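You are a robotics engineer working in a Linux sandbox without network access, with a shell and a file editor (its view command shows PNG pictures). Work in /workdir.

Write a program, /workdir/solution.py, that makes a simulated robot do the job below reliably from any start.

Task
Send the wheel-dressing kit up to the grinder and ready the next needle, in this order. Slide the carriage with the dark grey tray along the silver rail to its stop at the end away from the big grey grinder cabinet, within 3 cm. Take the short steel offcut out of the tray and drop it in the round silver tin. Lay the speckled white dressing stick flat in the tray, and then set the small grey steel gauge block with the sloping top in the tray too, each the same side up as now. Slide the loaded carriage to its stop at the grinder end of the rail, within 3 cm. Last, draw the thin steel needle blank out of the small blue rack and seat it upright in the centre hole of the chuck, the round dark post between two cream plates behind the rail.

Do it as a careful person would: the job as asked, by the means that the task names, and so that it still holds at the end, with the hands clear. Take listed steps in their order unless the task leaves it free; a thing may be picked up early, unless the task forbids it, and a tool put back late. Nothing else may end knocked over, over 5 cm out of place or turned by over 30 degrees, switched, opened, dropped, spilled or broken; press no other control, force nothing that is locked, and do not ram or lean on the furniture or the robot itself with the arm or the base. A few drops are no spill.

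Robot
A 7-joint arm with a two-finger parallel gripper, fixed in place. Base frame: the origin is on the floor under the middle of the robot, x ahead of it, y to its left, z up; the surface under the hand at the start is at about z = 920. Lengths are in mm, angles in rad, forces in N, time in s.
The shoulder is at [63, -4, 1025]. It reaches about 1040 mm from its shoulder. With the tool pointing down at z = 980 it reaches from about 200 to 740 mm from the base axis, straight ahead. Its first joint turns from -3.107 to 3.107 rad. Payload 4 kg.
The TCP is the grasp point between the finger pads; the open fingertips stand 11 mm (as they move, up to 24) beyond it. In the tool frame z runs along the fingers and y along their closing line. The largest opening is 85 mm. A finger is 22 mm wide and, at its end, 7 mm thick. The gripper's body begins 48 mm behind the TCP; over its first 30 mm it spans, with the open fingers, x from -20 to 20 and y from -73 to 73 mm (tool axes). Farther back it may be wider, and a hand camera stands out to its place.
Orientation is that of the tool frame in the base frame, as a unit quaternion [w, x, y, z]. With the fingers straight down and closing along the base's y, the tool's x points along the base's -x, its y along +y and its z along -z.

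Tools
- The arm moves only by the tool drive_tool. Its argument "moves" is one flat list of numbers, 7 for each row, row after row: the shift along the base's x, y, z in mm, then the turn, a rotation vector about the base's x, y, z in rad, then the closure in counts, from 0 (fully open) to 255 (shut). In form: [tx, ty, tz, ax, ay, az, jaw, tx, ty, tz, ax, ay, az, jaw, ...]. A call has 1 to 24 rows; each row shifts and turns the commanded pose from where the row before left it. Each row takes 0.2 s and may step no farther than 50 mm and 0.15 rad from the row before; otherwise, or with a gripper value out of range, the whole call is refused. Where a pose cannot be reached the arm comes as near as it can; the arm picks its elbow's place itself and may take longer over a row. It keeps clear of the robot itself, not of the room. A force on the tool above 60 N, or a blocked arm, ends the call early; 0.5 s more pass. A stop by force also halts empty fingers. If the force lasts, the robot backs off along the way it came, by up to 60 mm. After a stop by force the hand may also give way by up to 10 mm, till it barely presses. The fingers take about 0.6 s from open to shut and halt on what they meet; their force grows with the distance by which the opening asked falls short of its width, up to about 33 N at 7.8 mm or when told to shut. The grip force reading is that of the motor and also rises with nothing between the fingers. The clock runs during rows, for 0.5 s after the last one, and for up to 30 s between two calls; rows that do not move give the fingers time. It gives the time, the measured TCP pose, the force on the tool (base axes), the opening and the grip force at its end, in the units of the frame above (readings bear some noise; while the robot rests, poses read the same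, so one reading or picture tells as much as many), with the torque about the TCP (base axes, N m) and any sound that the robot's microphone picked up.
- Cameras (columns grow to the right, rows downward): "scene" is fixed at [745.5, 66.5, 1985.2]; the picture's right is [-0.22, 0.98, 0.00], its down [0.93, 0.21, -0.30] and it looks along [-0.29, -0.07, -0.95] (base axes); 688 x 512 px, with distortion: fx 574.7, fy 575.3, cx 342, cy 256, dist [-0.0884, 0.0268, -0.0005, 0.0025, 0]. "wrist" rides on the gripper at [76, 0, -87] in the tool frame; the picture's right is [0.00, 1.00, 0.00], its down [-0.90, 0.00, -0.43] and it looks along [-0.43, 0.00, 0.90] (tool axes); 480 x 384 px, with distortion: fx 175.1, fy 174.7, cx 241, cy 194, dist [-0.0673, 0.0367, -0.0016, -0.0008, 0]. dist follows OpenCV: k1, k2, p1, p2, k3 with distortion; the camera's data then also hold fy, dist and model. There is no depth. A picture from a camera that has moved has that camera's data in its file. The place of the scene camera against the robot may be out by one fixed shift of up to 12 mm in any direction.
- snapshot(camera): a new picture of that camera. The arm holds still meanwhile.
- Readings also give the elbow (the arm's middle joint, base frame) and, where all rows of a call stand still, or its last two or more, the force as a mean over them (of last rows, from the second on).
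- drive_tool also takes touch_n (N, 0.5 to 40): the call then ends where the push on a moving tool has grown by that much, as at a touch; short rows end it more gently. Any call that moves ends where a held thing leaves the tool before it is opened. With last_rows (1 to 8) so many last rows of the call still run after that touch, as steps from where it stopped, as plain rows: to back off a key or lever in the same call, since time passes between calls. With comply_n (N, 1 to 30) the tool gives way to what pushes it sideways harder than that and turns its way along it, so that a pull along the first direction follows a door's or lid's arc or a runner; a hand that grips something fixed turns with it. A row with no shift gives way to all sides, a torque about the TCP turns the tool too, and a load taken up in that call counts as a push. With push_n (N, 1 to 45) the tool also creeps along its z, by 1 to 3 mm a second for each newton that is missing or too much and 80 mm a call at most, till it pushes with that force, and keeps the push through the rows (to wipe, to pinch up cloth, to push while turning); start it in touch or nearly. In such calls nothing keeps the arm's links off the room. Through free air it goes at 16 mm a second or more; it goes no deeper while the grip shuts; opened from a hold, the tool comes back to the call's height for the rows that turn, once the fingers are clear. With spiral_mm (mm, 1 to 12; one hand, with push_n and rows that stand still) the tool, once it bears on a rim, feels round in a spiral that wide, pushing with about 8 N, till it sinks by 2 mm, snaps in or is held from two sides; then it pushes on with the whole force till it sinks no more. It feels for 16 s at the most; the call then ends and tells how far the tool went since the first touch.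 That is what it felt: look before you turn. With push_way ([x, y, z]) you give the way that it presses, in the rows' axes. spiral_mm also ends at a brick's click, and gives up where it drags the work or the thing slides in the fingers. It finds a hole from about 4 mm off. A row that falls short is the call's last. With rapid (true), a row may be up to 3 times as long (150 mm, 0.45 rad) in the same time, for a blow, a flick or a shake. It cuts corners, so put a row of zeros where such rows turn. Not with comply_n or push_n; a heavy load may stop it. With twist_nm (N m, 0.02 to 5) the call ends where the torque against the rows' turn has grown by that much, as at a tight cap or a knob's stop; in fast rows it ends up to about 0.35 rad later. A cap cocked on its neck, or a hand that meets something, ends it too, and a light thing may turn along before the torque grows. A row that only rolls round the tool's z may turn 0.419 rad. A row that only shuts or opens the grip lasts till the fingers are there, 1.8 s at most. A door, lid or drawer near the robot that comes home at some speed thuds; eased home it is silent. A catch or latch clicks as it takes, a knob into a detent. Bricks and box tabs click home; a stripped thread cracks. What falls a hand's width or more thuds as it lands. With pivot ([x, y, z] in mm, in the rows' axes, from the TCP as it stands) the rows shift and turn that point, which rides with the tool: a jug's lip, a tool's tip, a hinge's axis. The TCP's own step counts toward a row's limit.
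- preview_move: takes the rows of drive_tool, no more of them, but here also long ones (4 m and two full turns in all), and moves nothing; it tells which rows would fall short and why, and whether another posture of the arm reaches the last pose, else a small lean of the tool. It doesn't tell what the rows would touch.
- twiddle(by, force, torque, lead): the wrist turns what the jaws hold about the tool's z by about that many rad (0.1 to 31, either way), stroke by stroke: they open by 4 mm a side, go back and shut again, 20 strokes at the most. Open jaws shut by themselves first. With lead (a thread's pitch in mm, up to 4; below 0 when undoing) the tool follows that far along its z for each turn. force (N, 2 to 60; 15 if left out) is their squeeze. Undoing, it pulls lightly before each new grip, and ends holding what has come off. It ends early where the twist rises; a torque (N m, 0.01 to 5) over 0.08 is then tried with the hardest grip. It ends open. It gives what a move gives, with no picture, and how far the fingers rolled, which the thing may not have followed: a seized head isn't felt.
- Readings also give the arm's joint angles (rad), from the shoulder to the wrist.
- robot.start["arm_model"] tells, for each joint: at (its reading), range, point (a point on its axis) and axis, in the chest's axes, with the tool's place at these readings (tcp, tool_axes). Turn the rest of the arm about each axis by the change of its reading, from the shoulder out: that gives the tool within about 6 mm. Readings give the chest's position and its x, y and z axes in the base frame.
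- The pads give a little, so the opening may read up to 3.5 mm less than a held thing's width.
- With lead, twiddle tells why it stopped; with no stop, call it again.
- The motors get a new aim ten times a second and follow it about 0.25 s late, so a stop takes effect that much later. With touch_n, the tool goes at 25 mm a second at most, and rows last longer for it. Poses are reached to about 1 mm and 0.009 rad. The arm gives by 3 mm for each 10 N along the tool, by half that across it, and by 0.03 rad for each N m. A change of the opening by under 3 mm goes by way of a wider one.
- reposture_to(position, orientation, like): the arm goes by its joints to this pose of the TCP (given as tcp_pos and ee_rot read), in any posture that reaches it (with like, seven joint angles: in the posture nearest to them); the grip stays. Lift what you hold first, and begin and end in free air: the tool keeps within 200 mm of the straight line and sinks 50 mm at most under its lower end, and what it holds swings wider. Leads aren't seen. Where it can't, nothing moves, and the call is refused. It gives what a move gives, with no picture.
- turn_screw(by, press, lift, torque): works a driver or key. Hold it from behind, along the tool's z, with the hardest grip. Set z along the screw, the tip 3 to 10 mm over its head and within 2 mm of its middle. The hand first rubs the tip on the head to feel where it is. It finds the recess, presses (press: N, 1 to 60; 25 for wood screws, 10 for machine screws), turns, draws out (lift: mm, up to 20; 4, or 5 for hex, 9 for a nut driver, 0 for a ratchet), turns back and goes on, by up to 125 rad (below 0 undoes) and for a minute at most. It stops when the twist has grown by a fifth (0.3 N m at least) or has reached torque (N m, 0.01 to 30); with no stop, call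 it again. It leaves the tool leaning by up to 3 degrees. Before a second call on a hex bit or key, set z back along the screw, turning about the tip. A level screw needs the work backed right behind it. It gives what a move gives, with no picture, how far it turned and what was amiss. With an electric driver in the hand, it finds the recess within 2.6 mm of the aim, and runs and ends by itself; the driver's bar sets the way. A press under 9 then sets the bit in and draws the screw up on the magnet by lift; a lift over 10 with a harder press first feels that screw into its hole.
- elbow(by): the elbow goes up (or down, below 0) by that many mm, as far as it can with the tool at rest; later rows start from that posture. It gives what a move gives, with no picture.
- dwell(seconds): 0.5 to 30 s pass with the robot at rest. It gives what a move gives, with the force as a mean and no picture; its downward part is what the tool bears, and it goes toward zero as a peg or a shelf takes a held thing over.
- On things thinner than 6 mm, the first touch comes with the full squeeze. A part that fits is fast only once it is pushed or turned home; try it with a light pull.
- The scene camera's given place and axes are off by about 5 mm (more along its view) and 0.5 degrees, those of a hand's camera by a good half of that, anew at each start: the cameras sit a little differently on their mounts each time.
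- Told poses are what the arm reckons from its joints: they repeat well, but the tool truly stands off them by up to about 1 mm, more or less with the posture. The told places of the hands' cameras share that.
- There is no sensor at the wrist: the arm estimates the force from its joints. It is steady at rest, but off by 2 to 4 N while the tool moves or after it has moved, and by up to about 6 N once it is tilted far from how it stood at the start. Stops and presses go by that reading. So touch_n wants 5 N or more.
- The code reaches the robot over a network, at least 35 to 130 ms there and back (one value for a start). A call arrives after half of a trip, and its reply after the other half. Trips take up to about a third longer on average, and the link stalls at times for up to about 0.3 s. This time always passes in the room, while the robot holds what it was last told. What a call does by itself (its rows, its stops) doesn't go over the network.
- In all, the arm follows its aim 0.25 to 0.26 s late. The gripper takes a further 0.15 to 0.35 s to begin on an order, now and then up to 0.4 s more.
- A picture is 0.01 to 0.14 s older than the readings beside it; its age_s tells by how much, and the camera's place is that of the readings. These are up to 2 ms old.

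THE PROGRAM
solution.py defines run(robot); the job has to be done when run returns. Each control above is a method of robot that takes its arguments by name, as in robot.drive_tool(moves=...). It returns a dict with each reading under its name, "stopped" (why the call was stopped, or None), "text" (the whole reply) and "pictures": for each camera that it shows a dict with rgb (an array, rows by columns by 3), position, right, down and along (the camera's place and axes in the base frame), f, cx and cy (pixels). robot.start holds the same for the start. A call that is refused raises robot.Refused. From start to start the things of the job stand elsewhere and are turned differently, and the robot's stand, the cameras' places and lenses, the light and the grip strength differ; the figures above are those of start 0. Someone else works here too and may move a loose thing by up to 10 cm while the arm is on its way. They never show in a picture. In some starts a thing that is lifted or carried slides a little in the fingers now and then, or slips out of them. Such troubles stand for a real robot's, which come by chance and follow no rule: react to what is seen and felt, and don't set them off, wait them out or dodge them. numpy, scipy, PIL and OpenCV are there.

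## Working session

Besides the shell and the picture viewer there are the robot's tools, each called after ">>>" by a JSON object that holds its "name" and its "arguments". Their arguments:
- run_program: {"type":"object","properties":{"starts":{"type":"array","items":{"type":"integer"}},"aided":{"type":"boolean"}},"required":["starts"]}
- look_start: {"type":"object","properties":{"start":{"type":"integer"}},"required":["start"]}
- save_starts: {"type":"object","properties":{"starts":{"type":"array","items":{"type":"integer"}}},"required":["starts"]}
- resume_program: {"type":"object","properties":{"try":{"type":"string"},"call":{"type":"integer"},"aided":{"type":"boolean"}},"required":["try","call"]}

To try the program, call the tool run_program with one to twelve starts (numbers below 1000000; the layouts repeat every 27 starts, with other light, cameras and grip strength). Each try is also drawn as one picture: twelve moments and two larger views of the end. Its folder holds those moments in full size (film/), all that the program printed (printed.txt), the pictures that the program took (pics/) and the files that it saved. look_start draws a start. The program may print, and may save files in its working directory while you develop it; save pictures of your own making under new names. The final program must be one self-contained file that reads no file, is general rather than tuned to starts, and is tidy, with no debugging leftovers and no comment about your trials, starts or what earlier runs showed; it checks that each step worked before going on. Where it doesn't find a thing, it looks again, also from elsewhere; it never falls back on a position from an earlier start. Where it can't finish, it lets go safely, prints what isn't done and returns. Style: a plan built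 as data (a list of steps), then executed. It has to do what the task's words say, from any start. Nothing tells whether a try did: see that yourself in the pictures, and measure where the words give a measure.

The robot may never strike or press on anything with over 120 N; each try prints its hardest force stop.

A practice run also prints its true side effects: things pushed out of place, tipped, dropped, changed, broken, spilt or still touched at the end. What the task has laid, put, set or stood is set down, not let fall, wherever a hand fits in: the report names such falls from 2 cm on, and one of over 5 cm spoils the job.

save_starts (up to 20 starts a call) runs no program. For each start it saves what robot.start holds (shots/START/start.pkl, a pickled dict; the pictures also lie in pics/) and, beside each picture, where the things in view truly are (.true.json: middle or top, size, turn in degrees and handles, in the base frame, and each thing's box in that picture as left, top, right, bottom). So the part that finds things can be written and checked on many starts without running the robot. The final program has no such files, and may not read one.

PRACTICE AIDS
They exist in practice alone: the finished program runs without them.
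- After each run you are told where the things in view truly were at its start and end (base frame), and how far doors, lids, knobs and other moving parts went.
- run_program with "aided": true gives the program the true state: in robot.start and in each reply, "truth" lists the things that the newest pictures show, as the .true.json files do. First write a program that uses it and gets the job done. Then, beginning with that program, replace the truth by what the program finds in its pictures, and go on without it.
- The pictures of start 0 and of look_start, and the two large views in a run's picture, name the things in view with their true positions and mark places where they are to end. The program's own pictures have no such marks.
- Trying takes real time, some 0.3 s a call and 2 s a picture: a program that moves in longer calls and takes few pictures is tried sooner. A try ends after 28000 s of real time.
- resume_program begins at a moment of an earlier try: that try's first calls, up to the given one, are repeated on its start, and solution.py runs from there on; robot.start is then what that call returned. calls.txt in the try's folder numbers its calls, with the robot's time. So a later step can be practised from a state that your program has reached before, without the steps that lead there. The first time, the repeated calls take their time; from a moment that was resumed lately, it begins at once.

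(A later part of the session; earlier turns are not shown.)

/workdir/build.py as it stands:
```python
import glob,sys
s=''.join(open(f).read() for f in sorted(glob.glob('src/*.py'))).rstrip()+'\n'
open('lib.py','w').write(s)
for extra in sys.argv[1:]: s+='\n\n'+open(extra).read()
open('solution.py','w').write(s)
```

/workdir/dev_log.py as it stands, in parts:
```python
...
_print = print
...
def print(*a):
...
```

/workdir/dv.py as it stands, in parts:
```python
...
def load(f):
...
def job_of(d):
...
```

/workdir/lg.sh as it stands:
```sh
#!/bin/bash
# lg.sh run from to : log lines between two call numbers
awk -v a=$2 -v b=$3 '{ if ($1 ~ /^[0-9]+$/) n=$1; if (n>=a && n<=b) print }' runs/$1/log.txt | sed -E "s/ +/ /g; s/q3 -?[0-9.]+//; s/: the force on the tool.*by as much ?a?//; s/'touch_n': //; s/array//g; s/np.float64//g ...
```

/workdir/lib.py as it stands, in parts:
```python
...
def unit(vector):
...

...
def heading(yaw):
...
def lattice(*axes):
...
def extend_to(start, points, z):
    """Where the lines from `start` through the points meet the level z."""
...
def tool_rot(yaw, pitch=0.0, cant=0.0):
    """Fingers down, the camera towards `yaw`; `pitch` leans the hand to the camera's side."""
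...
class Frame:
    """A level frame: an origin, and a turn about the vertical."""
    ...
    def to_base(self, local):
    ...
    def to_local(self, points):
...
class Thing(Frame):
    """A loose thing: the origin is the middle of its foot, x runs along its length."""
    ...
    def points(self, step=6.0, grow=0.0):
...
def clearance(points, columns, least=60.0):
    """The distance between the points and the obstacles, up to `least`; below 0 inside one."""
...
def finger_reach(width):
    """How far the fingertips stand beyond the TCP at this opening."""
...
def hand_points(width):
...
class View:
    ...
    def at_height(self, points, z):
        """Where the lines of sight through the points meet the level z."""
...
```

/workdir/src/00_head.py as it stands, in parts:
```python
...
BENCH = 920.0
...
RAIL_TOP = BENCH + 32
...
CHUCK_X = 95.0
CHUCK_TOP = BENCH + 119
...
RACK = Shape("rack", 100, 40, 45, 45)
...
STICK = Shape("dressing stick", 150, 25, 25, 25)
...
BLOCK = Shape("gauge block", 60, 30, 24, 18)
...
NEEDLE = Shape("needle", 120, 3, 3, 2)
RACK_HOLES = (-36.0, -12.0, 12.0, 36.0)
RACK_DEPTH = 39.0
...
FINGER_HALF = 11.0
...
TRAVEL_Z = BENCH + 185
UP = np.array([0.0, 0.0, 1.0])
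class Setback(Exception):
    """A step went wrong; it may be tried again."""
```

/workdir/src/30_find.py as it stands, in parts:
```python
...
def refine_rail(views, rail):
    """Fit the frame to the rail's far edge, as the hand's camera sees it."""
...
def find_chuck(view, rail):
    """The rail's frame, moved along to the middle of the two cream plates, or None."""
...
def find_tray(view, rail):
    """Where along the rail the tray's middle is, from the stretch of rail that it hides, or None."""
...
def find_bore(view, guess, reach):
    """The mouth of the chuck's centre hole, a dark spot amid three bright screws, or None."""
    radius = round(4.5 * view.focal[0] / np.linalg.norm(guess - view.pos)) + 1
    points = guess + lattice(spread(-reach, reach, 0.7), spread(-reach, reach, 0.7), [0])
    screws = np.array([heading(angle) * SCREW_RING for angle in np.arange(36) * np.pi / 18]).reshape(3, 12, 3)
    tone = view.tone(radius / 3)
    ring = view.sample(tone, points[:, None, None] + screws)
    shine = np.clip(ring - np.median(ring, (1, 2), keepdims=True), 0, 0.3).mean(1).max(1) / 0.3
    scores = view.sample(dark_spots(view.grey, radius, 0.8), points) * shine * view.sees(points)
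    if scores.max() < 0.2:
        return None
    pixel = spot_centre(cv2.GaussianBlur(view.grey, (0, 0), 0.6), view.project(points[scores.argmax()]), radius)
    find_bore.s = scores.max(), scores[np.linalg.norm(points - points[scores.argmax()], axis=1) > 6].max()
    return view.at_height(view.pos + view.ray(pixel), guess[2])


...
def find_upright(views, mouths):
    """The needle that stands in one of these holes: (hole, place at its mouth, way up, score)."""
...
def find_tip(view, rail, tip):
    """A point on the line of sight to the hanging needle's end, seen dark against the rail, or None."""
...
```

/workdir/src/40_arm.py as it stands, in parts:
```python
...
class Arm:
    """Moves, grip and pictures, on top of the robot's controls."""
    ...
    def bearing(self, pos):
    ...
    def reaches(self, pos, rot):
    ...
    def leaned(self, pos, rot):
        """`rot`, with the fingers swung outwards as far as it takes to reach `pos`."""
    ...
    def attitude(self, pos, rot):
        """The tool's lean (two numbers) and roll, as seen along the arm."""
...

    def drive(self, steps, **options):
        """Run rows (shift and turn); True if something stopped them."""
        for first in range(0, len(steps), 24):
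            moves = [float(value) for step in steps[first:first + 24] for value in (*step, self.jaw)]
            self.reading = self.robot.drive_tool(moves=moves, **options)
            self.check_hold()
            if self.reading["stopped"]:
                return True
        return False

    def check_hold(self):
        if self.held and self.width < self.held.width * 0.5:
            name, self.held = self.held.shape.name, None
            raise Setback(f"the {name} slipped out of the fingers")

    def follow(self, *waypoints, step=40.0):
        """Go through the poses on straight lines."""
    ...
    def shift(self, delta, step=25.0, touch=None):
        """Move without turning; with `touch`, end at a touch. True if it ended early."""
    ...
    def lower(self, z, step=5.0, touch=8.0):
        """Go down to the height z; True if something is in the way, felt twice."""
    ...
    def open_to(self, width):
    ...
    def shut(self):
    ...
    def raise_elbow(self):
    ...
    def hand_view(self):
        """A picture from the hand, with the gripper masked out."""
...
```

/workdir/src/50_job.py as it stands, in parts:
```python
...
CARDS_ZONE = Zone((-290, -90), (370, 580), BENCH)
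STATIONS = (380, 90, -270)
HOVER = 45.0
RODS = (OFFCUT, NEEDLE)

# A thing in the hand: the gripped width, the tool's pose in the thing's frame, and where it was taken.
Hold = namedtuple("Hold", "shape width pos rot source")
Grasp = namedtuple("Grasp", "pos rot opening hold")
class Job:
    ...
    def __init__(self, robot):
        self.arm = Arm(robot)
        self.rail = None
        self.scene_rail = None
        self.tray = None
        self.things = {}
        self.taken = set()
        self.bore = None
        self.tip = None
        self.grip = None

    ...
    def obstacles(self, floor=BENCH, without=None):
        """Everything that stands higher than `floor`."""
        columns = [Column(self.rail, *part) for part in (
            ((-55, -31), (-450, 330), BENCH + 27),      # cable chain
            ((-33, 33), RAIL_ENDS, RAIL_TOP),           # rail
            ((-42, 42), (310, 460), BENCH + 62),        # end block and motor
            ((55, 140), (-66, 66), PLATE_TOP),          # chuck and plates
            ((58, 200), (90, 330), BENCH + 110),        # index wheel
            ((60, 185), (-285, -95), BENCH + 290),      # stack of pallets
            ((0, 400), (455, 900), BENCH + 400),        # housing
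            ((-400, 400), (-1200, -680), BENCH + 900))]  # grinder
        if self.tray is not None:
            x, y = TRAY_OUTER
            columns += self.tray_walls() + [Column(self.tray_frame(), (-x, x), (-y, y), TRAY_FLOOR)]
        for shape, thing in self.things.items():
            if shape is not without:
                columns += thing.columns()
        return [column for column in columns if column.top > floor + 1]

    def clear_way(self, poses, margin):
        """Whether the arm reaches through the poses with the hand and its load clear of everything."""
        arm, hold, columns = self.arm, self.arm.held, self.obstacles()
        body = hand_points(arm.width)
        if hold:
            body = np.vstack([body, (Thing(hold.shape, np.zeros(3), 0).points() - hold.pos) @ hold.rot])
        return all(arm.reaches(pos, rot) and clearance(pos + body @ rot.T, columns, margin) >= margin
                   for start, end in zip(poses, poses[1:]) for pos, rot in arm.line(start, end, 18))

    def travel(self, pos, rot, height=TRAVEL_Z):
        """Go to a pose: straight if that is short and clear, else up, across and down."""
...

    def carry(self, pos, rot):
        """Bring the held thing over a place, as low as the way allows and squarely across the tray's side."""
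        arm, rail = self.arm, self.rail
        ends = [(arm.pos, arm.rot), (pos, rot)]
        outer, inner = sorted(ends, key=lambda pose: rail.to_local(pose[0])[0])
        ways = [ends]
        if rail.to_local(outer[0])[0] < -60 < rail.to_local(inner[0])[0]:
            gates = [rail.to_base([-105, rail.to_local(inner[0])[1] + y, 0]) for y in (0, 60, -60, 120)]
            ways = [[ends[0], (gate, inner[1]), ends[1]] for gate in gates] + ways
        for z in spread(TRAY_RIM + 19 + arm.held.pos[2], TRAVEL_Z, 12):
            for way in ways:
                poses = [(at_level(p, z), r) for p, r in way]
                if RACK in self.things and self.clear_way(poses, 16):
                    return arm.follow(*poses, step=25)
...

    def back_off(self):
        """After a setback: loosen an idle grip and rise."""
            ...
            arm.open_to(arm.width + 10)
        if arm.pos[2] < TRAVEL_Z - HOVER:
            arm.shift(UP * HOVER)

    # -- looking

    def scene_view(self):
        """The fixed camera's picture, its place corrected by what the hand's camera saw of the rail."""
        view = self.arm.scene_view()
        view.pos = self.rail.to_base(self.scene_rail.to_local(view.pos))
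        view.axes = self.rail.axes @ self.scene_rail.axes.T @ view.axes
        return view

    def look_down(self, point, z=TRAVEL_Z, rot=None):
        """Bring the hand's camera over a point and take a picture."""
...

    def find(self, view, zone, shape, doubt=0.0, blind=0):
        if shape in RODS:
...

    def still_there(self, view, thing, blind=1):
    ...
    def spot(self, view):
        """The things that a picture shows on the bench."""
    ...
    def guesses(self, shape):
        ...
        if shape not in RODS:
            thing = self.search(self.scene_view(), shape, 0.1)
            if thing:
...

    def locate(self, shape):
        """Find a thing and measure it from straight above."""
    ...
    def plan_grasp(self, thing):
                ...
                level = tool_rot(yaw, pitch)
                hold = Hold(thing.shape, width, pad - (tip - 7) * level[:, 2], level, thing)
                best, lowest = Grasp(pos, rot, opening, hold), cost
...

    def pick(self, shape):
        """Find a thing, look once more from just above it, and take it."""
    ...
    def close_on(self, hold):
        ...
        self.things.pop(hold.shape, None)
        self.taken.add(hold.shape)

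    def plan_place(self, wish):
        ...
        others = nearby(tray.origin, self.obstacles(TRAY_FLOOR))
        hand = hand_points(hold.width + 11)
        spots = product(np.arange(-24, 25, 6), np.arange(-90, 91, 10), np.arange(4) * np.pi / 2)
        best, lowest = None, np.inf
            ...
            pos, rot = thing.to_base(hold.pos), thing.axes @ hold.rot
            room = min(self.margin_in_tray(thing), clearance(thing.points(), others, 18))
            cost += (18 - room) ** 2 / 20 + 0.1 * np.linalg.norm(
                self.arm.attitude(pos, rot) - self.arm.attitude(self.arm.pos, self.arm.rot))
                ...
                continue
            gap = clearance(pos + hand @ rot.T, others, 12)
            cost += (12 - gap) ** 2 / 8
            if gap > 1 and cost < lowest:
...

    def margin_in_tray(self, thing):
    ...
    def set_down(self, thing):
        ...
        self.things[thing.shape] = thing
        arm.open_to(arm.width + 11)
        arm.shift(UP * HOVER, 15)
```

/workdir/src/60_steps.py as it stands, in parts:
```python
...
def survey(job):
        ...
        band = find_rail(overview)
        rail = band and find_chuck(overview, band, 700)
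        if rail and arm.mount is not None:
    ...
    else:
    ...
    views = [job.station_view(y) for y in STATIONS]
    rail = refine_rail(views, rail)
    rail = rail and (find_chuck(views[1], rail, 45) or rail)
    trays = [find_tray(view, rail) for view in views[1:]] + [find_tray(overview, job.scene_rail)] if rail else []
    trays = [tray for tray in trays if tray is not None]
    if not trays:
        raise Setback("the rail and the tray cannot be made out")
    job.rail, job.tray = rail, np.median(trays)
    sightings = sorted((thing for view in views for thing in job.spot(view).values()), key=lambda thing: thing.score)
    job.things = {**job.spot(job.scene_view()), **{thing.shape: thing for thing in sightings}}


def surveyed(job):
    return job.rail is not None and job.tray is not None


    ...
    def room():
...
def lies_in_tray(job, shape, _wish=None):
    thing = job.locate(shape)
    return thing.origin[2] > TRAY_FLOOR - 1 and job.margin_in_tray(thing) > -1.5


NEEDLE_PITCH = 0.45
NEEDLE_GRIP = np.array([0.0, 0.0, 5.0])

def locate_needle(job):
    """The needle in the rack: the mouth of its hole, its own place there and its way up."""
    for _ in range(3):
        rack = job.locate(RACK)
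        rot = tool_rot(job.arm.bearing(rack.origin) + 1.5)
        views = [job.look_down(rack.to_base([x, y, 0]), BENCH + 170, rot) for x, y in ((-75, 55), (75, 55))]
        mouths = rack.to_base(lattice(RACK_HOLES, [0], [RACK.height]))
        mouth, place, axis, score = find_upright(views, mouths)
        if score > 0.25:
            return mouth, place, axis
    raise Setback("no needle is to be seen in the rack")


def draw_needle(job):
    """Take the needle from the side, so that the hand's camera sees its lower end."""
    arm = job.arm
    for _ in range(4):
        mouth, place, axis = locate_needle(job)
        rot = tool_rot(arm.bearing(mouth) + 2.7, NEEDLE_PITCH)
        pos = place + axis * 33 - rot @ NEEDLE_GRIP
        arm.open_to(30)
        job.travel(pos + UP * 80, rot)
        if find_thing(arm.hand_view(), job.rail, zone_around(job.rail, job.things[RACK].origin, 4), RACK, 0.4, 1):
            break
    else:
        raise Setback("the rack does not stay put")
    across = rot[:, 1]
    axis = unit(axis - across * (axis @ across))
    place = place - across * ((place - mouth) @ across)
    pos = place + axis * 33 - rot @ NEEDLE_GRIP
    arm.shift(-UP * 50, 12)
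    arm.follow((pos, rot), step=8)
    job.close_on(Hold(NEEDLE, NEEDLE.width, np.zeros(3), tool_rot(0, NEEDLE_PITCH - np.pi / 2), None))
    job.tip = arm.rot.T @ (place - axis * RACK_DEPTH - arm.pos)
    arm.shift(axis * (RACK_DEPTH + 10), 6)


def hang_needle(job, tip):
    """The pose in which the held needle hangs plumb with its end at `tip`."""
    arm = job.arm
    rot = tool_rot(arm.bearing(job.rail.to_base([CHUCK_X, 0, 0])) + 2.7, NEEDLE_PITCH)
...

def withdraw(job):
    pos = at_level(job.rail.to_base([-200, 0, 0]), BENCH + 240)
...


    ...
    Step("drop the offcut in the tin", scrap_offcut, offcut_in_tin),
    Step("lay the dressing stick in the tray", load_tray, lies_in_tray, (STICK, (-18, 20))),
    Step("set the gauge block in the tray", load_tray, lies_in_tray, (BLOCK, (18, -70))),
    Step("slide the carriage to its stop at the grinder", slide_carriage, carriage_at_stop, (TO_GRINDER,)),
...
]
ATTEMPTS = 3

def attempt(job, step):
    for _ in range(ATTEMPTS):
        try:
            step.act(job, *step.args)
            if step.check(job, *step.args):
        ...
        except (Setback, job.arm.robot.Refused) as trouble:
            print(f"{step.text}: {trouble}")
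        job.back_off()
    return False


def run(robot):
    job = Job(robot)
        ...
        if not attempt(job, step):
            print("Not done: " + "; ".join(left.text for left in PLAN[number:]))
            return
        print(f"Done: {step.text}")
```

```bash
cd /workdir && python3 - <<'E'
p='src/30_find.py'; s=open(p).read()
s=s.replace("    find_bore.s = scores.max(), scores[np.linalg.norm(points - points[scores.argmax()], axis=1) > 6].max()\n","")
open(p,'w').write(s)
p='src/40_arm.py'; s=open(p).read()
s=s.replace("self.held.width * 0.5","self.held.width * 0.72")
open(p,'w').write(s)
p='src/50_job.py'; s=open(p).read()
s=s.replace('''# A thing in the hand: the gripped width, the tool's pose in the thing's frame, and where it was taken.
Hold = namedtuple("Hold", "shape width pos rot source")''','''# A thing in the hand: the gripped width, and the tool's pose in the thing's frame.
Hold = namedtuple("Hold", "shape width pos rot")''').replace("level[:, 2], level, thing)","level[:, 2], level)")
s=s.replace("        self.taken = set()\n","        self.taken = {}\n").replace("self.taken.add(hold.shape)","self.taken[hold.shape] = self.arm.pos, self.arm.rot")
s=s.replace("HOVER = 45.0\n","HOVER = 45.0\nRELEASE = 7.0\n").replace("hold.width + 11","hold.width + RELEASE").replace("arm.width + 11","arm.width + RELEASE")
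s=s.replace("self.clear_way(poses, 16)","self.clear_way(poses, 14)")
s=s.replace("np.arange(-24, 25, 6), np.arange(-90, 91, 10)","np.arange(-27, 28, 3), np.arange(-90, 91, 6)")
s=s.replace("others, 18))\n            cost += (18 - room) ** 2 / 20","others, 14))\n            cost += (14 - room) ** 2 / 10").replace("others, 12)\n            cost += (12 - gap) ** 2 / 8","others, 8)\n            cost += (8 - gap) ** 2 / 8")
s=s.replace("((55, 140), (-66, 66)","((53, 138), (-66, 66)").replace("((58, 200), (90","((56, 200), (90").replace("((60, 185), (-285","((58, 185), (-285").replace("((-55, -31), (-450","((-57, -31), (-450")
s=s.replace('''        if arm.pos[2] < TRAVEL_Z - HOVER:
            arm.shift(UP * HOVER)
''','''        if arm.pos[2] < TRAVEL_Z - HOVER:
            arm.shift(UP * HOVER)

    def put_back(self):
        """Return the held thing to where it was taken."""
        arm = self.arm
        pos, rot = self.taken[arm.held.shape]
        self.travel(pos + UP * HOVER, rot)
        arm.lower(pos[2], 2.0)
        arm.open_to(arm.width + RELEASE)
        arm.shift(UP * 2 * HOVER, 15)
''')
s=s.replace('''    def find(self, view, zone''','''    def chuck_views(self):
        for x, y in ((10, 70), (-30, 20), (35, 110)):
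            yield self.look_down(self.rail.to_base([x, y, 0]), BENCH + 240, tool_rot(self.rail.yaw + 2.0, 0.2))

    def find(self, view, zone''')
open(p,'w').write(s)

p='src/60_steps.py'; s=open(p).read()
s=s.replace("find_chuck(overview, band, 700)","find_chuck(overview, band)").replace("arm.width + 11","arm.width + RELEASE")
i=s.index("    rail = refine_rail(views, rail)"); j=s.index("    sightings = sorted(")
s=s[:i]+'''    rail = refine_rail(views, rail)
    if rail is None:
        raise Setback("the rail cannot be made out from near")
    bores = (find_bore(view, rail.to_base([CHUCK_X, 0, CHUCK_TOP]), 35) for view in job.chuck_views())
    job.bore = next((bore for bore in bores if bore is not None), None)
    if job.bore is None:
        raise Setback("the chuck cannot be made out from near")
    job.rail = Frame(rail.to_base([0, rail.to_local(job.bore)[1], 0]), rail.yaw)
    overview = job.corrected(overview)
    trays = [tray for tray in (find_tray(view, job.rail) for view in views[1:] + [overview]) if tray is not None]
    if not trays:
        raise Setback("the tray cannot be made out")
    job.tray = np.median(trays)
'''+s[j:]
s=s.replace("job.spot(job.scene_view())","job.spot(overview)")
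s=s.replace("job.margin_in_tray(thing) > -1.5","job.margin_in_tray(thing) > 2")
s=s.replace("(STICK, (-18, 20))","(STICK, (-21, 24))").replace("(BLOCK, (18, -70))","(BLOCK, (18, -66))")
i=s.index("NEEDLE_PITCH = 0.45"); j=s.index("def withdraw(")
s=s[:i]+'''def locate_needle(job):
    """The needle in the rack: the mouth of its hole, its own place there and its way up; or None."""
    for side in (55, -55):
        rack = job.locate(RACK)
        rot = tool_rot(job.arm.bearing(rack.origin) + 1.5)
        views = [job.look_down(rack.origin + [x, side, 0], TRAVEL_Z - 10, rot) for x in (-75, 75)]
        *needle, score = find_upright(views, rack.to_base(lattice(RACK_HOLES, [0], [RACK.height])))
        if score > 0.27:
            return needle
    return None


def draw_needle(job, mouth, place, axis):
    """Take the needle with a leaning hand, so that the camera sees its lower end, and draw it out."""
    arm = job.arm
    rot = tool_rot(arm.bearing(mouth) + 2.7, NEEDLE_PITCH)
    rolls = (tool_rot(arm.bearing(mouth) + roll, NEEDLE_PITCH) for roll in np.arange(2.7, 0, -0.3))
    rot = next((rot for rot in rolls if arm.reaches(place + UP * 33, rot)), rot)
    across = rot[:, 1]
    axis = unit(axis - across * (axis @ across))
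    place = place - across * ((place - mouth) @ across)
    job.grip = np.array([0.0, 0.0, 5.0])
    pos = place + axis * 33 - rot @ job.grip
    arm.open_to(30)
    job.travel(pos + UP * 80, rot)
    if not job.still_there(arm.hand_view(), job.things[RACK]):
        raise Setback("the rack has moved")
    if arm.lower(pos[2] + 8):
        raise Setback("the fingers met something at the rack")
    arm.follow((pos, rot), step=8)
    job.close_on(Hold(NEEDLE, NEEDLE.width, np.array([-16.0, 0, 0]), tool_rot(0, NEEDLE_PITCH - np.pi / 2)))
    job.tip = arm.rot.T @ (place - axis * RACK_DEPTH - arm.pos)
    arm.shift(axis * (RACK_DEPTH + 10), 8)


def take_needle(job):
    """Get the needle into the hand: from the rack, or from where it has fallen."""
    standing = locate_needle(job)
    if standing:
        return draw_needle(job, *standing)
    if NEEDLE not in job.taken:
        raise Setback("no needle is to be seen in the rack")
    job.pick(NEEDLE)
    hold = job.arm.held
    pad = hold.pos + hold.rot @ [-FINGER_HALF, 0, finger_reach(0)]
    job.tip, job.grip = ([[NEEDLE.length / 2, 0, NEEDLE.face], [pad[0], 0, NEEDLE.face]] - hold.pos + UP * 2) @ hold.rot


def hang_needle(job, target):
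    """A pose in which the held needle hangs plumb; `target` tells where its end goes for a tool's attitude."""
    arm, (out, _, down) = job.arm, job.tip - job.grip
    for roll in np.arange(2.7, 1.1, -0.25):
        rot = tool_rot(arm.bearing(job.bore) + roll, np.arctan2(out, down))
        pos = target(rot) - rot @ job.tip
        if arm.reaches(pos, rot) and arm.reaches(pos - UP * 60, rot):
            return pos, rot
    raise Setback("the arm cannot hold the needle plumb there")


def sight_tip(job):
    """Measure where the held needle ends, with the bright rail behind it."""
    arm, known, backdrop = job.arm, job.tip, job.rail.to_base([5, 20, RAIL_TOP])
    for slid in (0, 20, 45, -12):
        job.tip = known + unit(known - job.grip) * slid
        pos, rot = hang_needle(job, lambda r: extend_to(backdrop, backdrop + r @ (job.tip - arm.eye), CHUCK_TOP + 20))
        job.travel(pos, rot, pos[2])
        view, tip = arm.hand_view(), arm.pos + arm.rot @ job.tip
        seen = find_tip(view, job.rail, tip)
        if seen is not None:
            seen = view.at_height(seen, tip[2])
            if np.linalg.norm(seen - tip) > 3:
                sight = seen - view.pos
                seen = view.pos + sight * np.linalg.norm((tip - view.pos)[:2]) / np.linalg.norm(sight[:2])
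            job.tip = arm.rot.T @ (seen - arm.pos)
            return
    job.tip = known
    raise Setback("the end of the needle cannot be made out")


def aim_needle(job):
    """Bring the needle's end just over the chuck's hole."""
    arm = job.arm
    for aside in ([0, 0, 20], [0, 14, 20], [8, -8, 35]):
        arm.follow(hang_needle(job, lambda _: job.bore + aside), step=20)
        bore = find_bore(arm.hand_view(), job.bore, 10)
        if bore is not None:
            break
    else:
        raise Setback("the chuck's hole cannot be made out")
    job.bore = bore
    for _ in range(3):
        miss = bore + UP * 8 - (arm.pos + arm.rot @ job.tip)
        if np.linalg.norm(miss * [1, 1, 0.2]) < 0.4:
            break
        arm.shift(miss, 4)


def insert_needle(job):
    """Lower the needle into the hole; where it meets the chuck's face, that tells its length better."""
    arm = job.arm
    for number in range(8):
        if number % 2 == 0:
            sight_tip(job)
        aim_needle(job)
        if not arm.shift(-UP * 16, 1.0, touch=6):
            arm.lower(arm.pos[2] - 40, 2.0, 7)
        tip = arm.pos + arm.rot @ job.tip
        if tip[2] < CHUCK_TOP - 28:
            return
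        job.tip = arm.rot.T @ (extend_to(arm.pos + arm.rot @ arm.eye, tip, CHUCK_TOP) - arm.pos)
        arm.shift(UP * (CHUCK_TOP + 20 - min(tip[2], CHUCK_TOP)), 6)
    raise Setback("the needle does not go into the chuck")


def seat_needle(job):
    arm = job.arm
    if not arm.held:
        if NEEDLE in job.taken and needle_seated(job):
            return
        take_needle(job)
    try:
        insert_needle(job)
        arm.held = None
    finally:
        if not arm.held:
            arm.open_to(25)
            arm.shift(UP * 75 - heading(arm.bearing(arm.pos)) * 35, 15)


def needle_seated(job):
    return any(find_upright([view], [job.bore])[3] > 0.35 for view in job.chuck_views())


'''+s[j:]
s=s.replace('''            print("Not done: " + "; ".join(left.text for left in PLAN[number:]))
''','''            give_up(job)
            print("Not done: " + "; ".join(left.text for left in PLAN[number:]))
''').replace('''def run(robot):''','''def give_up(job):
    try:
        if job.arm.held:
            job.put_back()
        if job.rail:
            withdraw(job)
    except (Setback, job.arm.robot.Refused) as trouble:
        print(f"While letting go: {trouble}")


def run(robot):''').replace("ATTEMPTS = 3","ATTEMPTS = 5")
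s=s.replace('''    for _ in range(ATTEMPTS):
        try:
''','''    for number in range(ATTEMPTS):
        try:
            if number:
                job.back_off()
''').replace('''{trouble}")
        job.back_off()
''','''{trouble}")
''')
open(p,'w').write(s)
p='src/50_job.py'; s=open(p).read()
s=s.replace('''    def scene_view(self):
        """The fixed camera's picture, its place corrected by what the hand's camera saw of the rail."""
        view = self.arm.scene_view()
''','''    def corrected(self, view):
        """The fixed camera's picture, its place corrected by what the hand's camera saw of the rail."""
''').replace("self.scene_view()","self.corrected(self.arm.scene_view())")
s=s.replace("RELEASE = 7.0\n","RELEASE = 7.0\nNEEDLE_PITCH = 0.45\n")
open(p,'w').write(s)
E
cat > dev_drop.py <<'E'
PLAN = [PLAN[0], PLAN[6], PLAN[7]]
ATTEMPTS = 3
_follow = Arm.follow; _once = []
def _follow2(s, *w, **k):
    if s.held and not _once:
        _once.append(1); rng = np.random.default_rng(int(abs(s.robot.start['tcp_pos'][1]) * 10))
        line = s.line(w[0], w[-1]); _follow(s, w[0], line[rng.integers(len(line))], **k)
        _print('DROP at', s.pos); held = s.held; s.open_to(8); s.held = held; s.shut()
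    return _follow(s, *w, **k)
Arm.follow = _follow2
E
python3 build.py dev_log.py dev_drop.py && python3 -c "import solution"
```

```text
(no output)
```

>>> {"name": "run_program", "arguments": {"starts": [2,8,9,10], "aided": true}}

```text
start 2: the program ran to its end; ended at 130 s after 71 calls; force stops 0; side effects: none; picture: runs/014_start2/film.png
truly, at the start (base frame, mm): shuttle carriage middle [583.0, -100.0, 978.0], slid to 250.0 (shut 0.0, open 600.0); steel offcut middle [580.0, -120.0, 986.0], turned 0.0 degrees; scrap tin middle [451.0, -137.0, 945.0], turned 16.0 degrees; white dressing stick middle [444.0, 212.0, 932.0], turned -108.0 degrees; shuttle tray top [581.0, -100.0, 984.0], turned -90.0 degrees; angle gauge block middle [428.0, 393.0, 932.0], turned -85.0 degrees; needle blank middle [366.0, 62.0, 986.0], turned -90.0 degrees; index chuck bore top [685.0, 167.0, 1000.0], turned -90.0 degrees; blue needle rack middle [400.0, 64.0, 942.0], turned 0.0 degrees; needle pallet middle [710.0, -21.0, 1176.0], turned -91.0 degrees; needle pallet middle [711.0, -22.0, 1196.0], turned -90.0 degrees; needle pallet middle [711.0, -23.0, 1155.0], turned -90.0 degrees; needle pallet middle [710.0, -22.0, 1135.0], turned -90.0 degrees; needle pallet middle [711.0, -21.0, 1114.0], turned -91.0 degrees; needle pallet middle [710.0, -23.0, 1094.0], turned -90.0 degrees; needle pallet middle [711.0, -22.0, 1073.0], turned -90.0 degrees
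truly, at the end (base frame, mm): shuttle carriage middle [583.0, -100.0, 978.0], slid to 250.0 (shut 0.0, open 600.0); steel offcut middle [580.0, -120.0, 986.0], turned 0.0 degrees; scrap tin middle [451.0, -137.0, 945.0], turned 16.0 degrees; white dressing stick middle [444.0, 212.0, 932.0], turned -108.0 degrees; shuttle tray top [581.0, -100.0, 984.0], turned -90.0 degrees; angle gauge block middle [428.0, 393.0, 932.0], turned -85.0 degrees; needle blank middle [489.0, 134.0, 922.0], turned -156.0 degrees; index chuck bore top [685.0, 167.0, 1000.0], turned -90.0 degrees; blue needle rack middle [400.0, 64.0, 942.0], turned 0.0 degrees; index chuck middle [685.0, 167.0, 1006.0], turned to 0.0 degrees (shut 0.0, open 240.0); white index wheel middle [654.0, 368.0, 975.0], turned to 0.0 degrees (shut 0.0, open 240.0); needle pallet middle [711.0, -21.0, 992.0], turned -91.0 degrees; needle pallet middle [710.0, -22.0, 1012.0], turned -90.0 degrees; needle pallet middle [710.0, -23.0, 971.0], turned -90.0 degrees; needle pallet middle [711.0, -22.0, 951.0], turned -90.0 degrees; needle pallet middle [710.0, -21.0, 1053.0], turned -91.0 degrees
truly, parts that move: shuttle carriage slides from 0 (shut) to 600 (open) mm: 250 at the start, 250 to 250 on the way, 250 at the end; white index wheel turns from 0 (shut) to 240 (open) degrees: 0 at the start, 0 to 0 on the way, 0 at the end; index chuck turns from 0 (shut) to 240 (open) degrees: 0 at the start, 0 to 0 on the way, 0 at the end; speed switch turns from 0 (shut) to 90 (open) degrees: 0 at the start, 0 to 0 on the way, 0 at the end; mode switch turns from 0 (shut) to 90 (open) degrees: 0 at the start, 0 to 0 on the way, 0 at the end; start button slides from 0 (shut) to 4 (open) mm: -0 at the start, -0 to -0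 on the way, -0 at the end
DROP at [ 467.4  178.8 1134.6]
seat the needle in the chuck: the needle slipped out of the fingers
seat the needle in the chuck: the arm cannot hold the needle plumb there
seat the needle in the chuck: the arm cannot hold the needle plumb there
While letting go: the needle slipped out of the fingers
Not done: seat the needle in the chuck; take the hand away

start 8: the program ran to its end; ended at 128 s after 74 calls; force stops 0; side effects: none; picture: runs/014_start8/film.png
truly, at the start (base frame, mm): shuttle carriage middle [583.0, -50.0, 978.0], slid to 250.0 (shut 0.0, open 600.0); steel offcut middle [580.0, -70.0, 986.0], turned 0.0 degrees; scrap tin middle [313.0, 128.0, 945.0], turned -175.0 degrees; white dressing stick middle [403.0, 329.0, 932.0], turned 146.0 degrees; shuttle tray top [581.0, -50.0, 984.0], turned -90.0 degrees; angle gauge block middle [442.0, 491.0, 932.0], turned 11.0 degrees; index chuck bore top [685.0, 217.0, 1000.0], turned -90.0 degrees; blue needle rack middle [444.0, 150.0, 942.0], turned 0.0 degrees; needle pallet middle [711.0, 28.0, 1196.0], turned -90.0 degrees; needle pallet middle [710.0, 29.0, 1176.0], turned -90.0 degrees; needle pallet middle [711.0, 27.0, 1155.0], turned -89.0 degrees; needle pallet middle [710.0, 28.0, 1135.0], turned -90.0 degrees; needle pallet middle [711.0, 29.0, 1114.0], turned -91.0 degrees; needle pallet middle [710.0, 27.0, 1094.0], turned -90.0 degrees; index chuck middle [685.0, 217.0, 1006.0], turned to 0.0 degrees (shut 0.0, open 240.0); needle pallet middle [711.0, 28.0, 1073.0], turned -90.0 degrees
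truly, at the end (base frame, mm): shuttle carriage middle [583.0, -50.0, 978.0], slid to 250.0 (shut 0.0, open 600.0); steel offcut middle [580.0, -70.0, 986.0], turned 0.0 degrees; scrap tin middle [313.0, 128.0, 945.0], turned -175.0 degrees; white dressing stick middle [403.0, 329.0, 932.0], turned 146.0 degrees; shuttle tray top [581.0, -50.0, 984.0], turned -90.0 degrees; angle gauge block middle [442.0, 491.0, 932.0], turned 11.0 degrees; needle blank middle [687.0, 217.0, 1059.0], turned -86.0 degrees; index chuck bore top [685.0, 217.0, 1000.0], turned -90.0 degrees; blue needle rack middle [444.0, 150.0, 942.0], turned 0.0 degrees; index chuck middle [685.0, 217.0, 1006.0], turned to 0.0 degrees (shut 0.0, open 240.0); needle pallet middle [710.0, 29.0, 1176.0], turned -90.0 degrees; needle pallet middle [710.0, 28.0, 1135.0], turned -90.0 degrees; needle pallet middle [711.0, 27.0, 1155.0], turned -89.0 degrees; needle pallet middle [711.0, 28.0, 1196.0], turned -90.0 degrees; needle pallet middle [711.0, 29.0, 1114.0], turned -91.0 degrees; needle pallet middle [710.0, 27.0, 1094.0], turned -90.0 degrees
truly, parts that move: shuttle carriage slides from 0 (shut) to 600 (open) mm: 250 at the start, 250 to 250 on the way, 250 at the end; index chuck turns from 0 (shut) to 240 (open) degrees: 0 at the start, 0 to 0 on the way, 0 at the end; white index wheel turns from 0 (shut) to 240 (open) degrees: 0 at the start, 0 to 0 on the way, 0 at the end
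DROP at [ 408.6  148.2 1134.3]
seat the needle in the chuck: the needle slipped out of the fingers

start 9: the program ran to its end; ended at 246 s after 117 calls; force stops 0; side effects: none; picture: runs/014_start9/film.png
truly, at the start (base frame, mm): shuttle carriage middle [533.0, -100.0, 978.0], slid to 250.0 (shut 0.0, open 600.0); steel offcut middle [530.0, -120.0, 986.0], turned 0.0 degrees; scrap tin middle [265.0, -173.0, 945.0], turned 16.0 degrees; white dressing stick middle [312.0, 68.0, 932.0], turned -6.0 degrees; shuttle tray top [531.0, -100.0, 984.0], turned -90.0 degrees; angle gauge block middle [388.0, 436.0, 932.0], turned 81.0 degrees; needle blank middle [316.0, 139.0, 986.0], turned -90.0 degrees; index chuck bore top [635.0, 167.0, 1000.0], turned -90.0 degrees; start button middle [113.0, -378.0, 1220.0], slid to -0.0 (shut 0.0, open 4.0); speed switch middle [115.0, -373.0, 1100.0], turned to 0.0 degrees (shut 0.0, open 90.0); stop button middle [38.0, -350.0, 1220.0], slid to -0.0 (shut 0.0, open 4.0); mode switch middle [115.0, -373.0, 1000.0], turned to 0.0 degrees (shut 0.0, open 90.0); needle pallet middle [660.0, -21.0, 1176.0], turned -91.0 degrees; needle pallet middle [661.0, -22.0, 1196.0], turned -90.0 degrees; needle pallet middle [661.0, -23.0, 1155.0], turned -90.0 degrees; needle pallet middle [660.0, -22.0, 1135.0], turned -90.0 degrees
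truly, at the end (base frame, mm): shuttle carriage middle [533.0, -100.0, 978.0], slid to 250.0 (shut 0.0, open 600.0); steel offcut middle [530.0, -120.0, 986.0], turned 0.0 degrees; scrap tin middle [265.0, -173.0, 945.0], turned 16.0 degrees; white dressing stick middle [312.0, 68.0, 932.0], turned -6.0 degrees; shuttle tray top [531.0, -100.0, 984.0], turned -90.0 degrees; angle gauge block middle [388.0, 436.0, 932.0], turned 81.0 degrees; needle blank middle [425.0, 151.0, 952.0], turned -89.0 degrees; index chuck bore top [635.0, 167.0, 1000.0], turned -90.0 degrees; blue needle rack middle [350.0, 141.0, 942.0], turned 0.0 degrees; index chuck middle [635.0, 167.0, 1006.0], turned to 0.0 degrees (shut 0.0, open 240.0); needle pallet middle [660.0, -21.0, 1176.0], turned -91.0 degrees; needle pallet middle [660.0, -22.0, 1135.0], turned -90.0 degrees; needle pallet middle [661.0, -23.0, 1155.0], turned -90.0 degrees; needle pallet middle [662.0, -22.0, 1196.0], turned -91.0 degrees; needle pallet middle [661.0, -21.0, 1114.0], turned -91.0 degrees; needle pallet middle [660.0, -23.0, 1094.0], turned -90.0 degrees
truly, parts that move: shuttle carriage slides from 0 (shut) to 600 (open) mm: 250 at the start, 250 to 250 on the way, 250 at the end; start button slides from 0 (shut) to 4 (open) mm: -0 at the start, -0 to -0 on the way, -0 at the end; speed switch turns from 0 (shut) to 90 (open) degrees: 0 at the start, 0 to 0 on the way, 0 at the end; stop button slides from 0 (shut) to 4 (open) mm: -0 at the start, -0 to -0 on the way, -0 at the end; mode switch turns from 0 (shut) to 90 (open) degrees: 0 at the start, 0 to 0 on the way, 0 at the end; white index wheel turns from 0 (shut) to 240 (open) degrees: 0 at the start, 0 to 0 on the way, 0 at the end; index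 chuck turns from 0 (shut) to 240 (open) degrees: 0 at the start, 0 to 0 on the way, 0 at the end; coolant switch turns from 0 (shut) to 90 (open) degrees: 0 at the start, 0 to 0 on the way, 0 at the end
DROP at [ 348.4  157.6 1135.3]
seat the needle in the chuck: the needle slipped out of the fingers
seat the needle in the chuck: the needle is nowhere to be seen
seat the needle in the chuck: the needle is nowhere to be seen
Not done: seat the needle in the chuck; take the hand away

start 10: the program ran to its end; ended at 247 s after 117 calls; force stops 0; side effects: blank was dropped, not set down; picture: runs/014_start10/film.png
truly, at the start (base frame, mm): shuttle carriage middle [533.0, -100.0, 978.0], slid to 250.0 (shut 0.0, open 600.0); steel offcut middle [530.0, -120.0, 986.0], turned 0.0 degrees; scrap tin middle [265.0, 30.0, 945.0], turned -64.0 degrees; white dressing stick middle [362.0, 284.0, 932.0], turned 90.0 degrees; shuttle tray top [531.0, -100.0, 984.0], turned -90.0 degrees; angle gauge block middle [431.0, 249.0, 932.0], turned -142.0 degrees; needle blank middle [316.0, 157.0, 986.0], turned -90.0 degrees; index chuck bore top [635.0, 167.0, 1000.0], turned -90.0 degrees; blue needle rack middle [350.0, 159.0, 942.0], turned 0.0 degrees; white index wheel middle [604.0, 368.0, 975.0], turned to 0.0 degrees (shut 0.0, open 240.0); index chuck middle [635.0, 167.0, 1006.0], turned to 0.0 degrees (shut 0.0, open 240.0); needle pallet middle [660.0, -21.0, 1176.0], turned -91.0 degrees; needle pallet middle [661.0, -22.0, 1196.0], turned -90.0 degrees; needle pallet middle [661.0, -23.0, 1155.0], turned -90.0 degrees; needle pallet middle [660.0, -22.0, 1135.0], turned -90.0 degrees; needle pallet middle [661.0, -21.0, 1114.0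], turned -91.0 degrees
truly, at the end (base frame, mm): shuttle carriage middle [533.0, -100.0, 978.0], slid to 250.0 (shut 0.0, open 600.0); steel offcut middle [530.0, -120.0, 986.0], turned 0.0 degrees; scrap tin middle [265.0, 30.0, 945.0], turned -64.0 degrees; white dressing stick middle [362.0, 284.0, 932.0], turned 90.0 degrees; shuttle tray top [531.0, -100.0, 984.0], turned -90.0 degrees; angle gauge block middle [431.0, 249.0, 932.0], turned -142.0 degrees; needle blank middle [436.0, 211.0, 930.0], turned -87.0 degrees; index chuck bore top [635.0, 167.0, 1000.0], turned -90.0 degrees; blue needle rack middle [350.0, 159.0, 942.0], turned 0.0 degrees; index chuck middle [635.0, 167.0, 1006.0], turned to 0.0 degrees (shut 0.0, open 240.0); needle pallet middle [660.0, -21.0, 1176.0], turned -91.0 degrees; needle pallet middle [660.0, -22.0, 1135.0], turned -90.0 degrees; needle pallet middle [661.0, -23.0, 1155.0], turned -90.0 degrees; needle pallet middle [661.0, -21.0, 1114.0], turned -91.0 degrees; needle pallet middle [663.0, -21.0, 1196.0], turned -92.0 degrees; needle pallet middle [660.0, -23.0, 1094.0], turned -90.0 degrees
truly, parts that move: shuttle carriage slides from 0 (shut) to 600 (open) mm: 250 at the start, 250 to 250 on the way, 250 at the end; white index wheel turns from 0 (shut) to 240 (open) degrees: 0 at the start, 0 to 0 on the way, 0 at the end; index chuck turns from 0 (shut) to 240 (open) degrees: 0 at the start, 0 to 0 on the way, 0 at the end; mode switch turns from 0 (shut) to 90 (open) degrees: 0 at the start, 0 to 0 on the way, 0 at the end
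DROP at [ 380.2  180.8 1134. ]
seat the needle in the chuck: the needle slipped out of the fingers
seat the needle in the chuck: the needle is nowhere to be seen
seat the needle in the chuck: the needle is nowhere to be seen
Not done: seat the needle in the chuck; take the hand away
```

```bash
cd /workdir && python3 - <<'E'
p='src/50_job.py'; s=open(p).read()
i=s.index("    def clear_way("); j=s.index("    def carry(")
s=s[:i]+'''    def room(self, poses, enough):
        """How far the hand and its load keep from everything on the way through the poses, up to `enough`."""
        arm, hold, columns = self.arm, self.arm.held, self.obstacles()
        body = hand_points(arm.width)
        if hold:
            body = np.vstack([body, (Thing(hold.shape, np.zeros(3), 0).points() - hold.pos) @ hold.rot])
        return min(clearance(pos + body @ rot.T, columns, enough) for pos, rot in arm.path(poses, 18))

    def clear_way(self, poses, margin):
        return all(self.arm.reaches(*pose) for pose in self.arm.path(poses, 18)) and self.room(poses, margin) >= margin

    def travel(self, pos, rot, height=TRAVEL_Z):
        """Go to a pose: straight if that is short and clear, else up, across and down, around tall things."""
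        arm = self.arm
        step = 25.0 if arm.held else 40.0
        if np.linalg.norm((pos - arm.pos)[:2]) < 130 and self.clear_way([(arm.pos, arm.rot), (pos, rot)], 14):
            return arm.follow((pos, rot), step=step)

        def raised(place, attitude, farthest=np.inf):
            x, y, z = self.rail.to_local(place)
            place = self.rail.to_base([min(x, farthest), y, max(z, height)])
            return place, arm.leaned(place, attitude)

        up, over = raised(arm.pos, arm.rot), raised(pos, rot)
        leave, enter = raised(arm.pos, arm.rot, -110), raised(pos, rot, -110)
        ways = [up, over], [up, enter, over], [up, leave, over], [up, leave, enter, over]
        way = max(ways, key=lambda poses: self.room(poses, 30) - len(poses))
        arm.follow(*(way if arm.pos[2] < height - 3 else way[1:]), step=step)
        arm.raise_elbow()
        if pos[2] < height or np.linalg.norm(pos - arm.pos) > 3:
            arm.follow((pos, rot), step=step)

'''+s[j:]
open(p,'w').write(s)
p='src/40_arm.py'; s=open(p).read()
s=s.replace('''    def drive(self''','''    def path(self, waypoints, step):
        return [pose for start, end in zip(waypoints, waypoints[1:]) for pose in self.line(start, end, step)]

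    def drive(self''')
open(p,'w').write(s)
p='src/50_job.py'; s=open(p).read()
s=s.replace("STATIONS = (380, 90, -270)","STATIONS = (-270, 90, 380)").replace("((10, 70), (-30, 20), (35, 110))","((10, 90), (-50, 50), (35, 130))")
open(p,'w').write(s)
p='src/60_steps.py'; s=open(p).read()
s=s.replace("views[1:] + [overview]","views[:2] + [overview]")
open(p,'w').write(s)
E
python3 build.py dev_log.py; cat >> dv.py <<'E'
class _R: pass
def arm_of(d,start=0):
    r=_R(); r.start=pickle.load(open('shots/%d/start.pkl'%start,'rb')); a=Arm(r)
    a.reading=dict(r.start,tcp_pos=d['pos'],ee_rot=np.roll(Rotation.from_matrix(d['rot']).as_quat(),1),width=d['width']); return a
E
python3 - <<'E'
from dv import *
import time
a=load('runs/014_start10/v010.pkl'); b=load('runs/014_start10/v012.pkl'); c=load('runs/014_start10/v014.pkl')
j=job_of(c); j.arm=arm_of(a,10); t=time.time(); print('room on the old path',j.room([(a['pos'],a['rot']),(b['pos'],b['rot'])],30),time.time()-t)
E
grep -h -E "find_upright" runs/014*/log.txt | sed -E 's/.*array\(\[ *([0-9.]+) *, *[0-9.]+ *, *([0-9.]+) *\]\), array.*array.*float32\(([0-9.]{4}).*/\2:\3/' | tr '\n' ' '; echo; ./lg.sh 014_start2 52 71 | cut -c1-150 | grep -v "saw [rdt]"
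```

```text
room on the old path -4.353317615420046 0.03163766860961914
965.:0.49 1039.:0.13 1039.:0.10 1039.:0.19 965.:0.11 965.:0.16 1039.:0.10 1039.:0.10 1039.:0.19 965.:0.12 965.:0.15 965.:0.38 1039.:0.12 1039.:0.08 1039.:0.15 965.:0.12 965.:0.14 965.:0.47 1039.:0.12 1039.:0.11 1039.:0.11 965.:0.30 1039.:0.71 965.:0.45 1039.:0.10 1039.:0.07 1039.:0.13 965.:0.12 965.:0.14 1039.:0.14 1039.:0.08 1039.:0.11 965.:0.13 965.:0.18 
52 snap wrist
 find_upright (([412.05, 64.75, 965. ]), ([413.22, 64.16, 965. ]), ([ 0.06, -0.03, 1. ]), np.float32(0.14812315)) tip [33.98 -0.91 68.85]
53 drive 3 [-24.3 2.9 9.9] 180 t 88.2 p [459.8, -63.9, 1105.2] F [-0.5, 0.5, 0.7] w 24.8  
54 snap wrist
55 drive 5 [ -0.6 -139.7 -0.2] 180 t 95.1 p [459.6, -203.4, 1105.7] F [-0.3, 0.6, 0.8] w 24.8  
56 snap wrist
57 drive 8 [ 0.2 279.8 -0.7] 180 t 101.7 p [459.5, 77.2, 1104.1] F [-0.8, 0.3, 1.8] w 24.8  
58 snap wrist
 saw needle [488.4 127. 920. ] 117 0.7 err [-1.6 1. ]
59 drive 3 [ 22.2 -36.2 0.9] 180 t 106.8 p [482.0, 40.5, 1105.0] F [0.7, 1.5, 1.6] w 24.8  
60 snap wrist
 saw needle [488.9 126.9 920. ] 117 0.73 err [-1.1 0.9]
 grasp [475.59 153.56 948.58] z [ 0.15 -0.31 -0.94] y [-0.89 -0.45 0. ] 21 [29.74 -0. 28.58] gap 13.4
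61 drive 3 [0. 0. 0.] 191 t 112.8 p [481.8, 40.7, 1105.3] F [0.5, 1.0, 1.9] w 20.6  
62 drive 20 [ -6.2 112.9 -111.7] 191 t 117.5 p [476.4, 153.1, 993.0] F [0.7, 0.4, 1.2] w 20.6  
63 snap wrist
 saw needle [489.7 123.7 920. ] 116 0.72 err [-0.3 -2.3]
64 drive 8 [ 0. 0. -38.8] 191 {8.0} t 119.9 p [476.3, 152.1, 954.2] F [0.2, 0.3, 2.3] w 20.6  
65 drive 17 [ 0. 0. -16.] 191 {6} t 123.3 p [475.7, 152.7, 945.9] F [-0.1, 1.2, 2.9] w 20.6  stopped in row 14
66 drive 6 [ 0. 0. -6.] 191 {6} t 124.7 p [475.8, 152.7, 945.9] F [0.3, 1.7, 2.8] w 20.6  stopped in row 4
67 drive 1 [0. 0. 0.] 191 t 125.5 p [475.8, 152.6, 945.9] F [0.4, 1.7, 2.7] w 20.6  
68 drive 4 [0. 0. 0.] 255 t 127.3 p [475.8, 152.6, 946.0] F [0.2, 1.4, 2.9] w 2.8  
69 drive 2 [ 0. 0. 20.] 255 t 128.3 p [475.3, 152.2, 965.9] F [-0.3, 2.6, 3.1] w 2.8  
## seat the needle in the chuck: the arm cannot hold the needle plumb there
70 drive 2 [ 0. 0. 45.] 255 t 129.2 p [475.4, 153.0, 1011.0] F [0.2, 0.6, 1.4] w 2.8  
## seat the needle in the chuck: the arm cannot hold the needle plumb there
71 drive 2 [ 0.4 -0.4 -20. ] 255 t 130.3 p [475.7, 151.9, 992.6] F [-0.4, 1.6, 0.4] w 0.0  stopped in row 2: the held thing left the tool; the command
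## While letting go: the needle slipped out of the fingers
## Not done: seat the needle in the chuck; take the hand away
cpu 34.657285372 wall 137.82495069503784 rail (([684.69, 167.93, 0. ]), -0.0022820175478485173) -270.75 [ 0.27 2.6 -3.11 -0. 0. -0. ]
```

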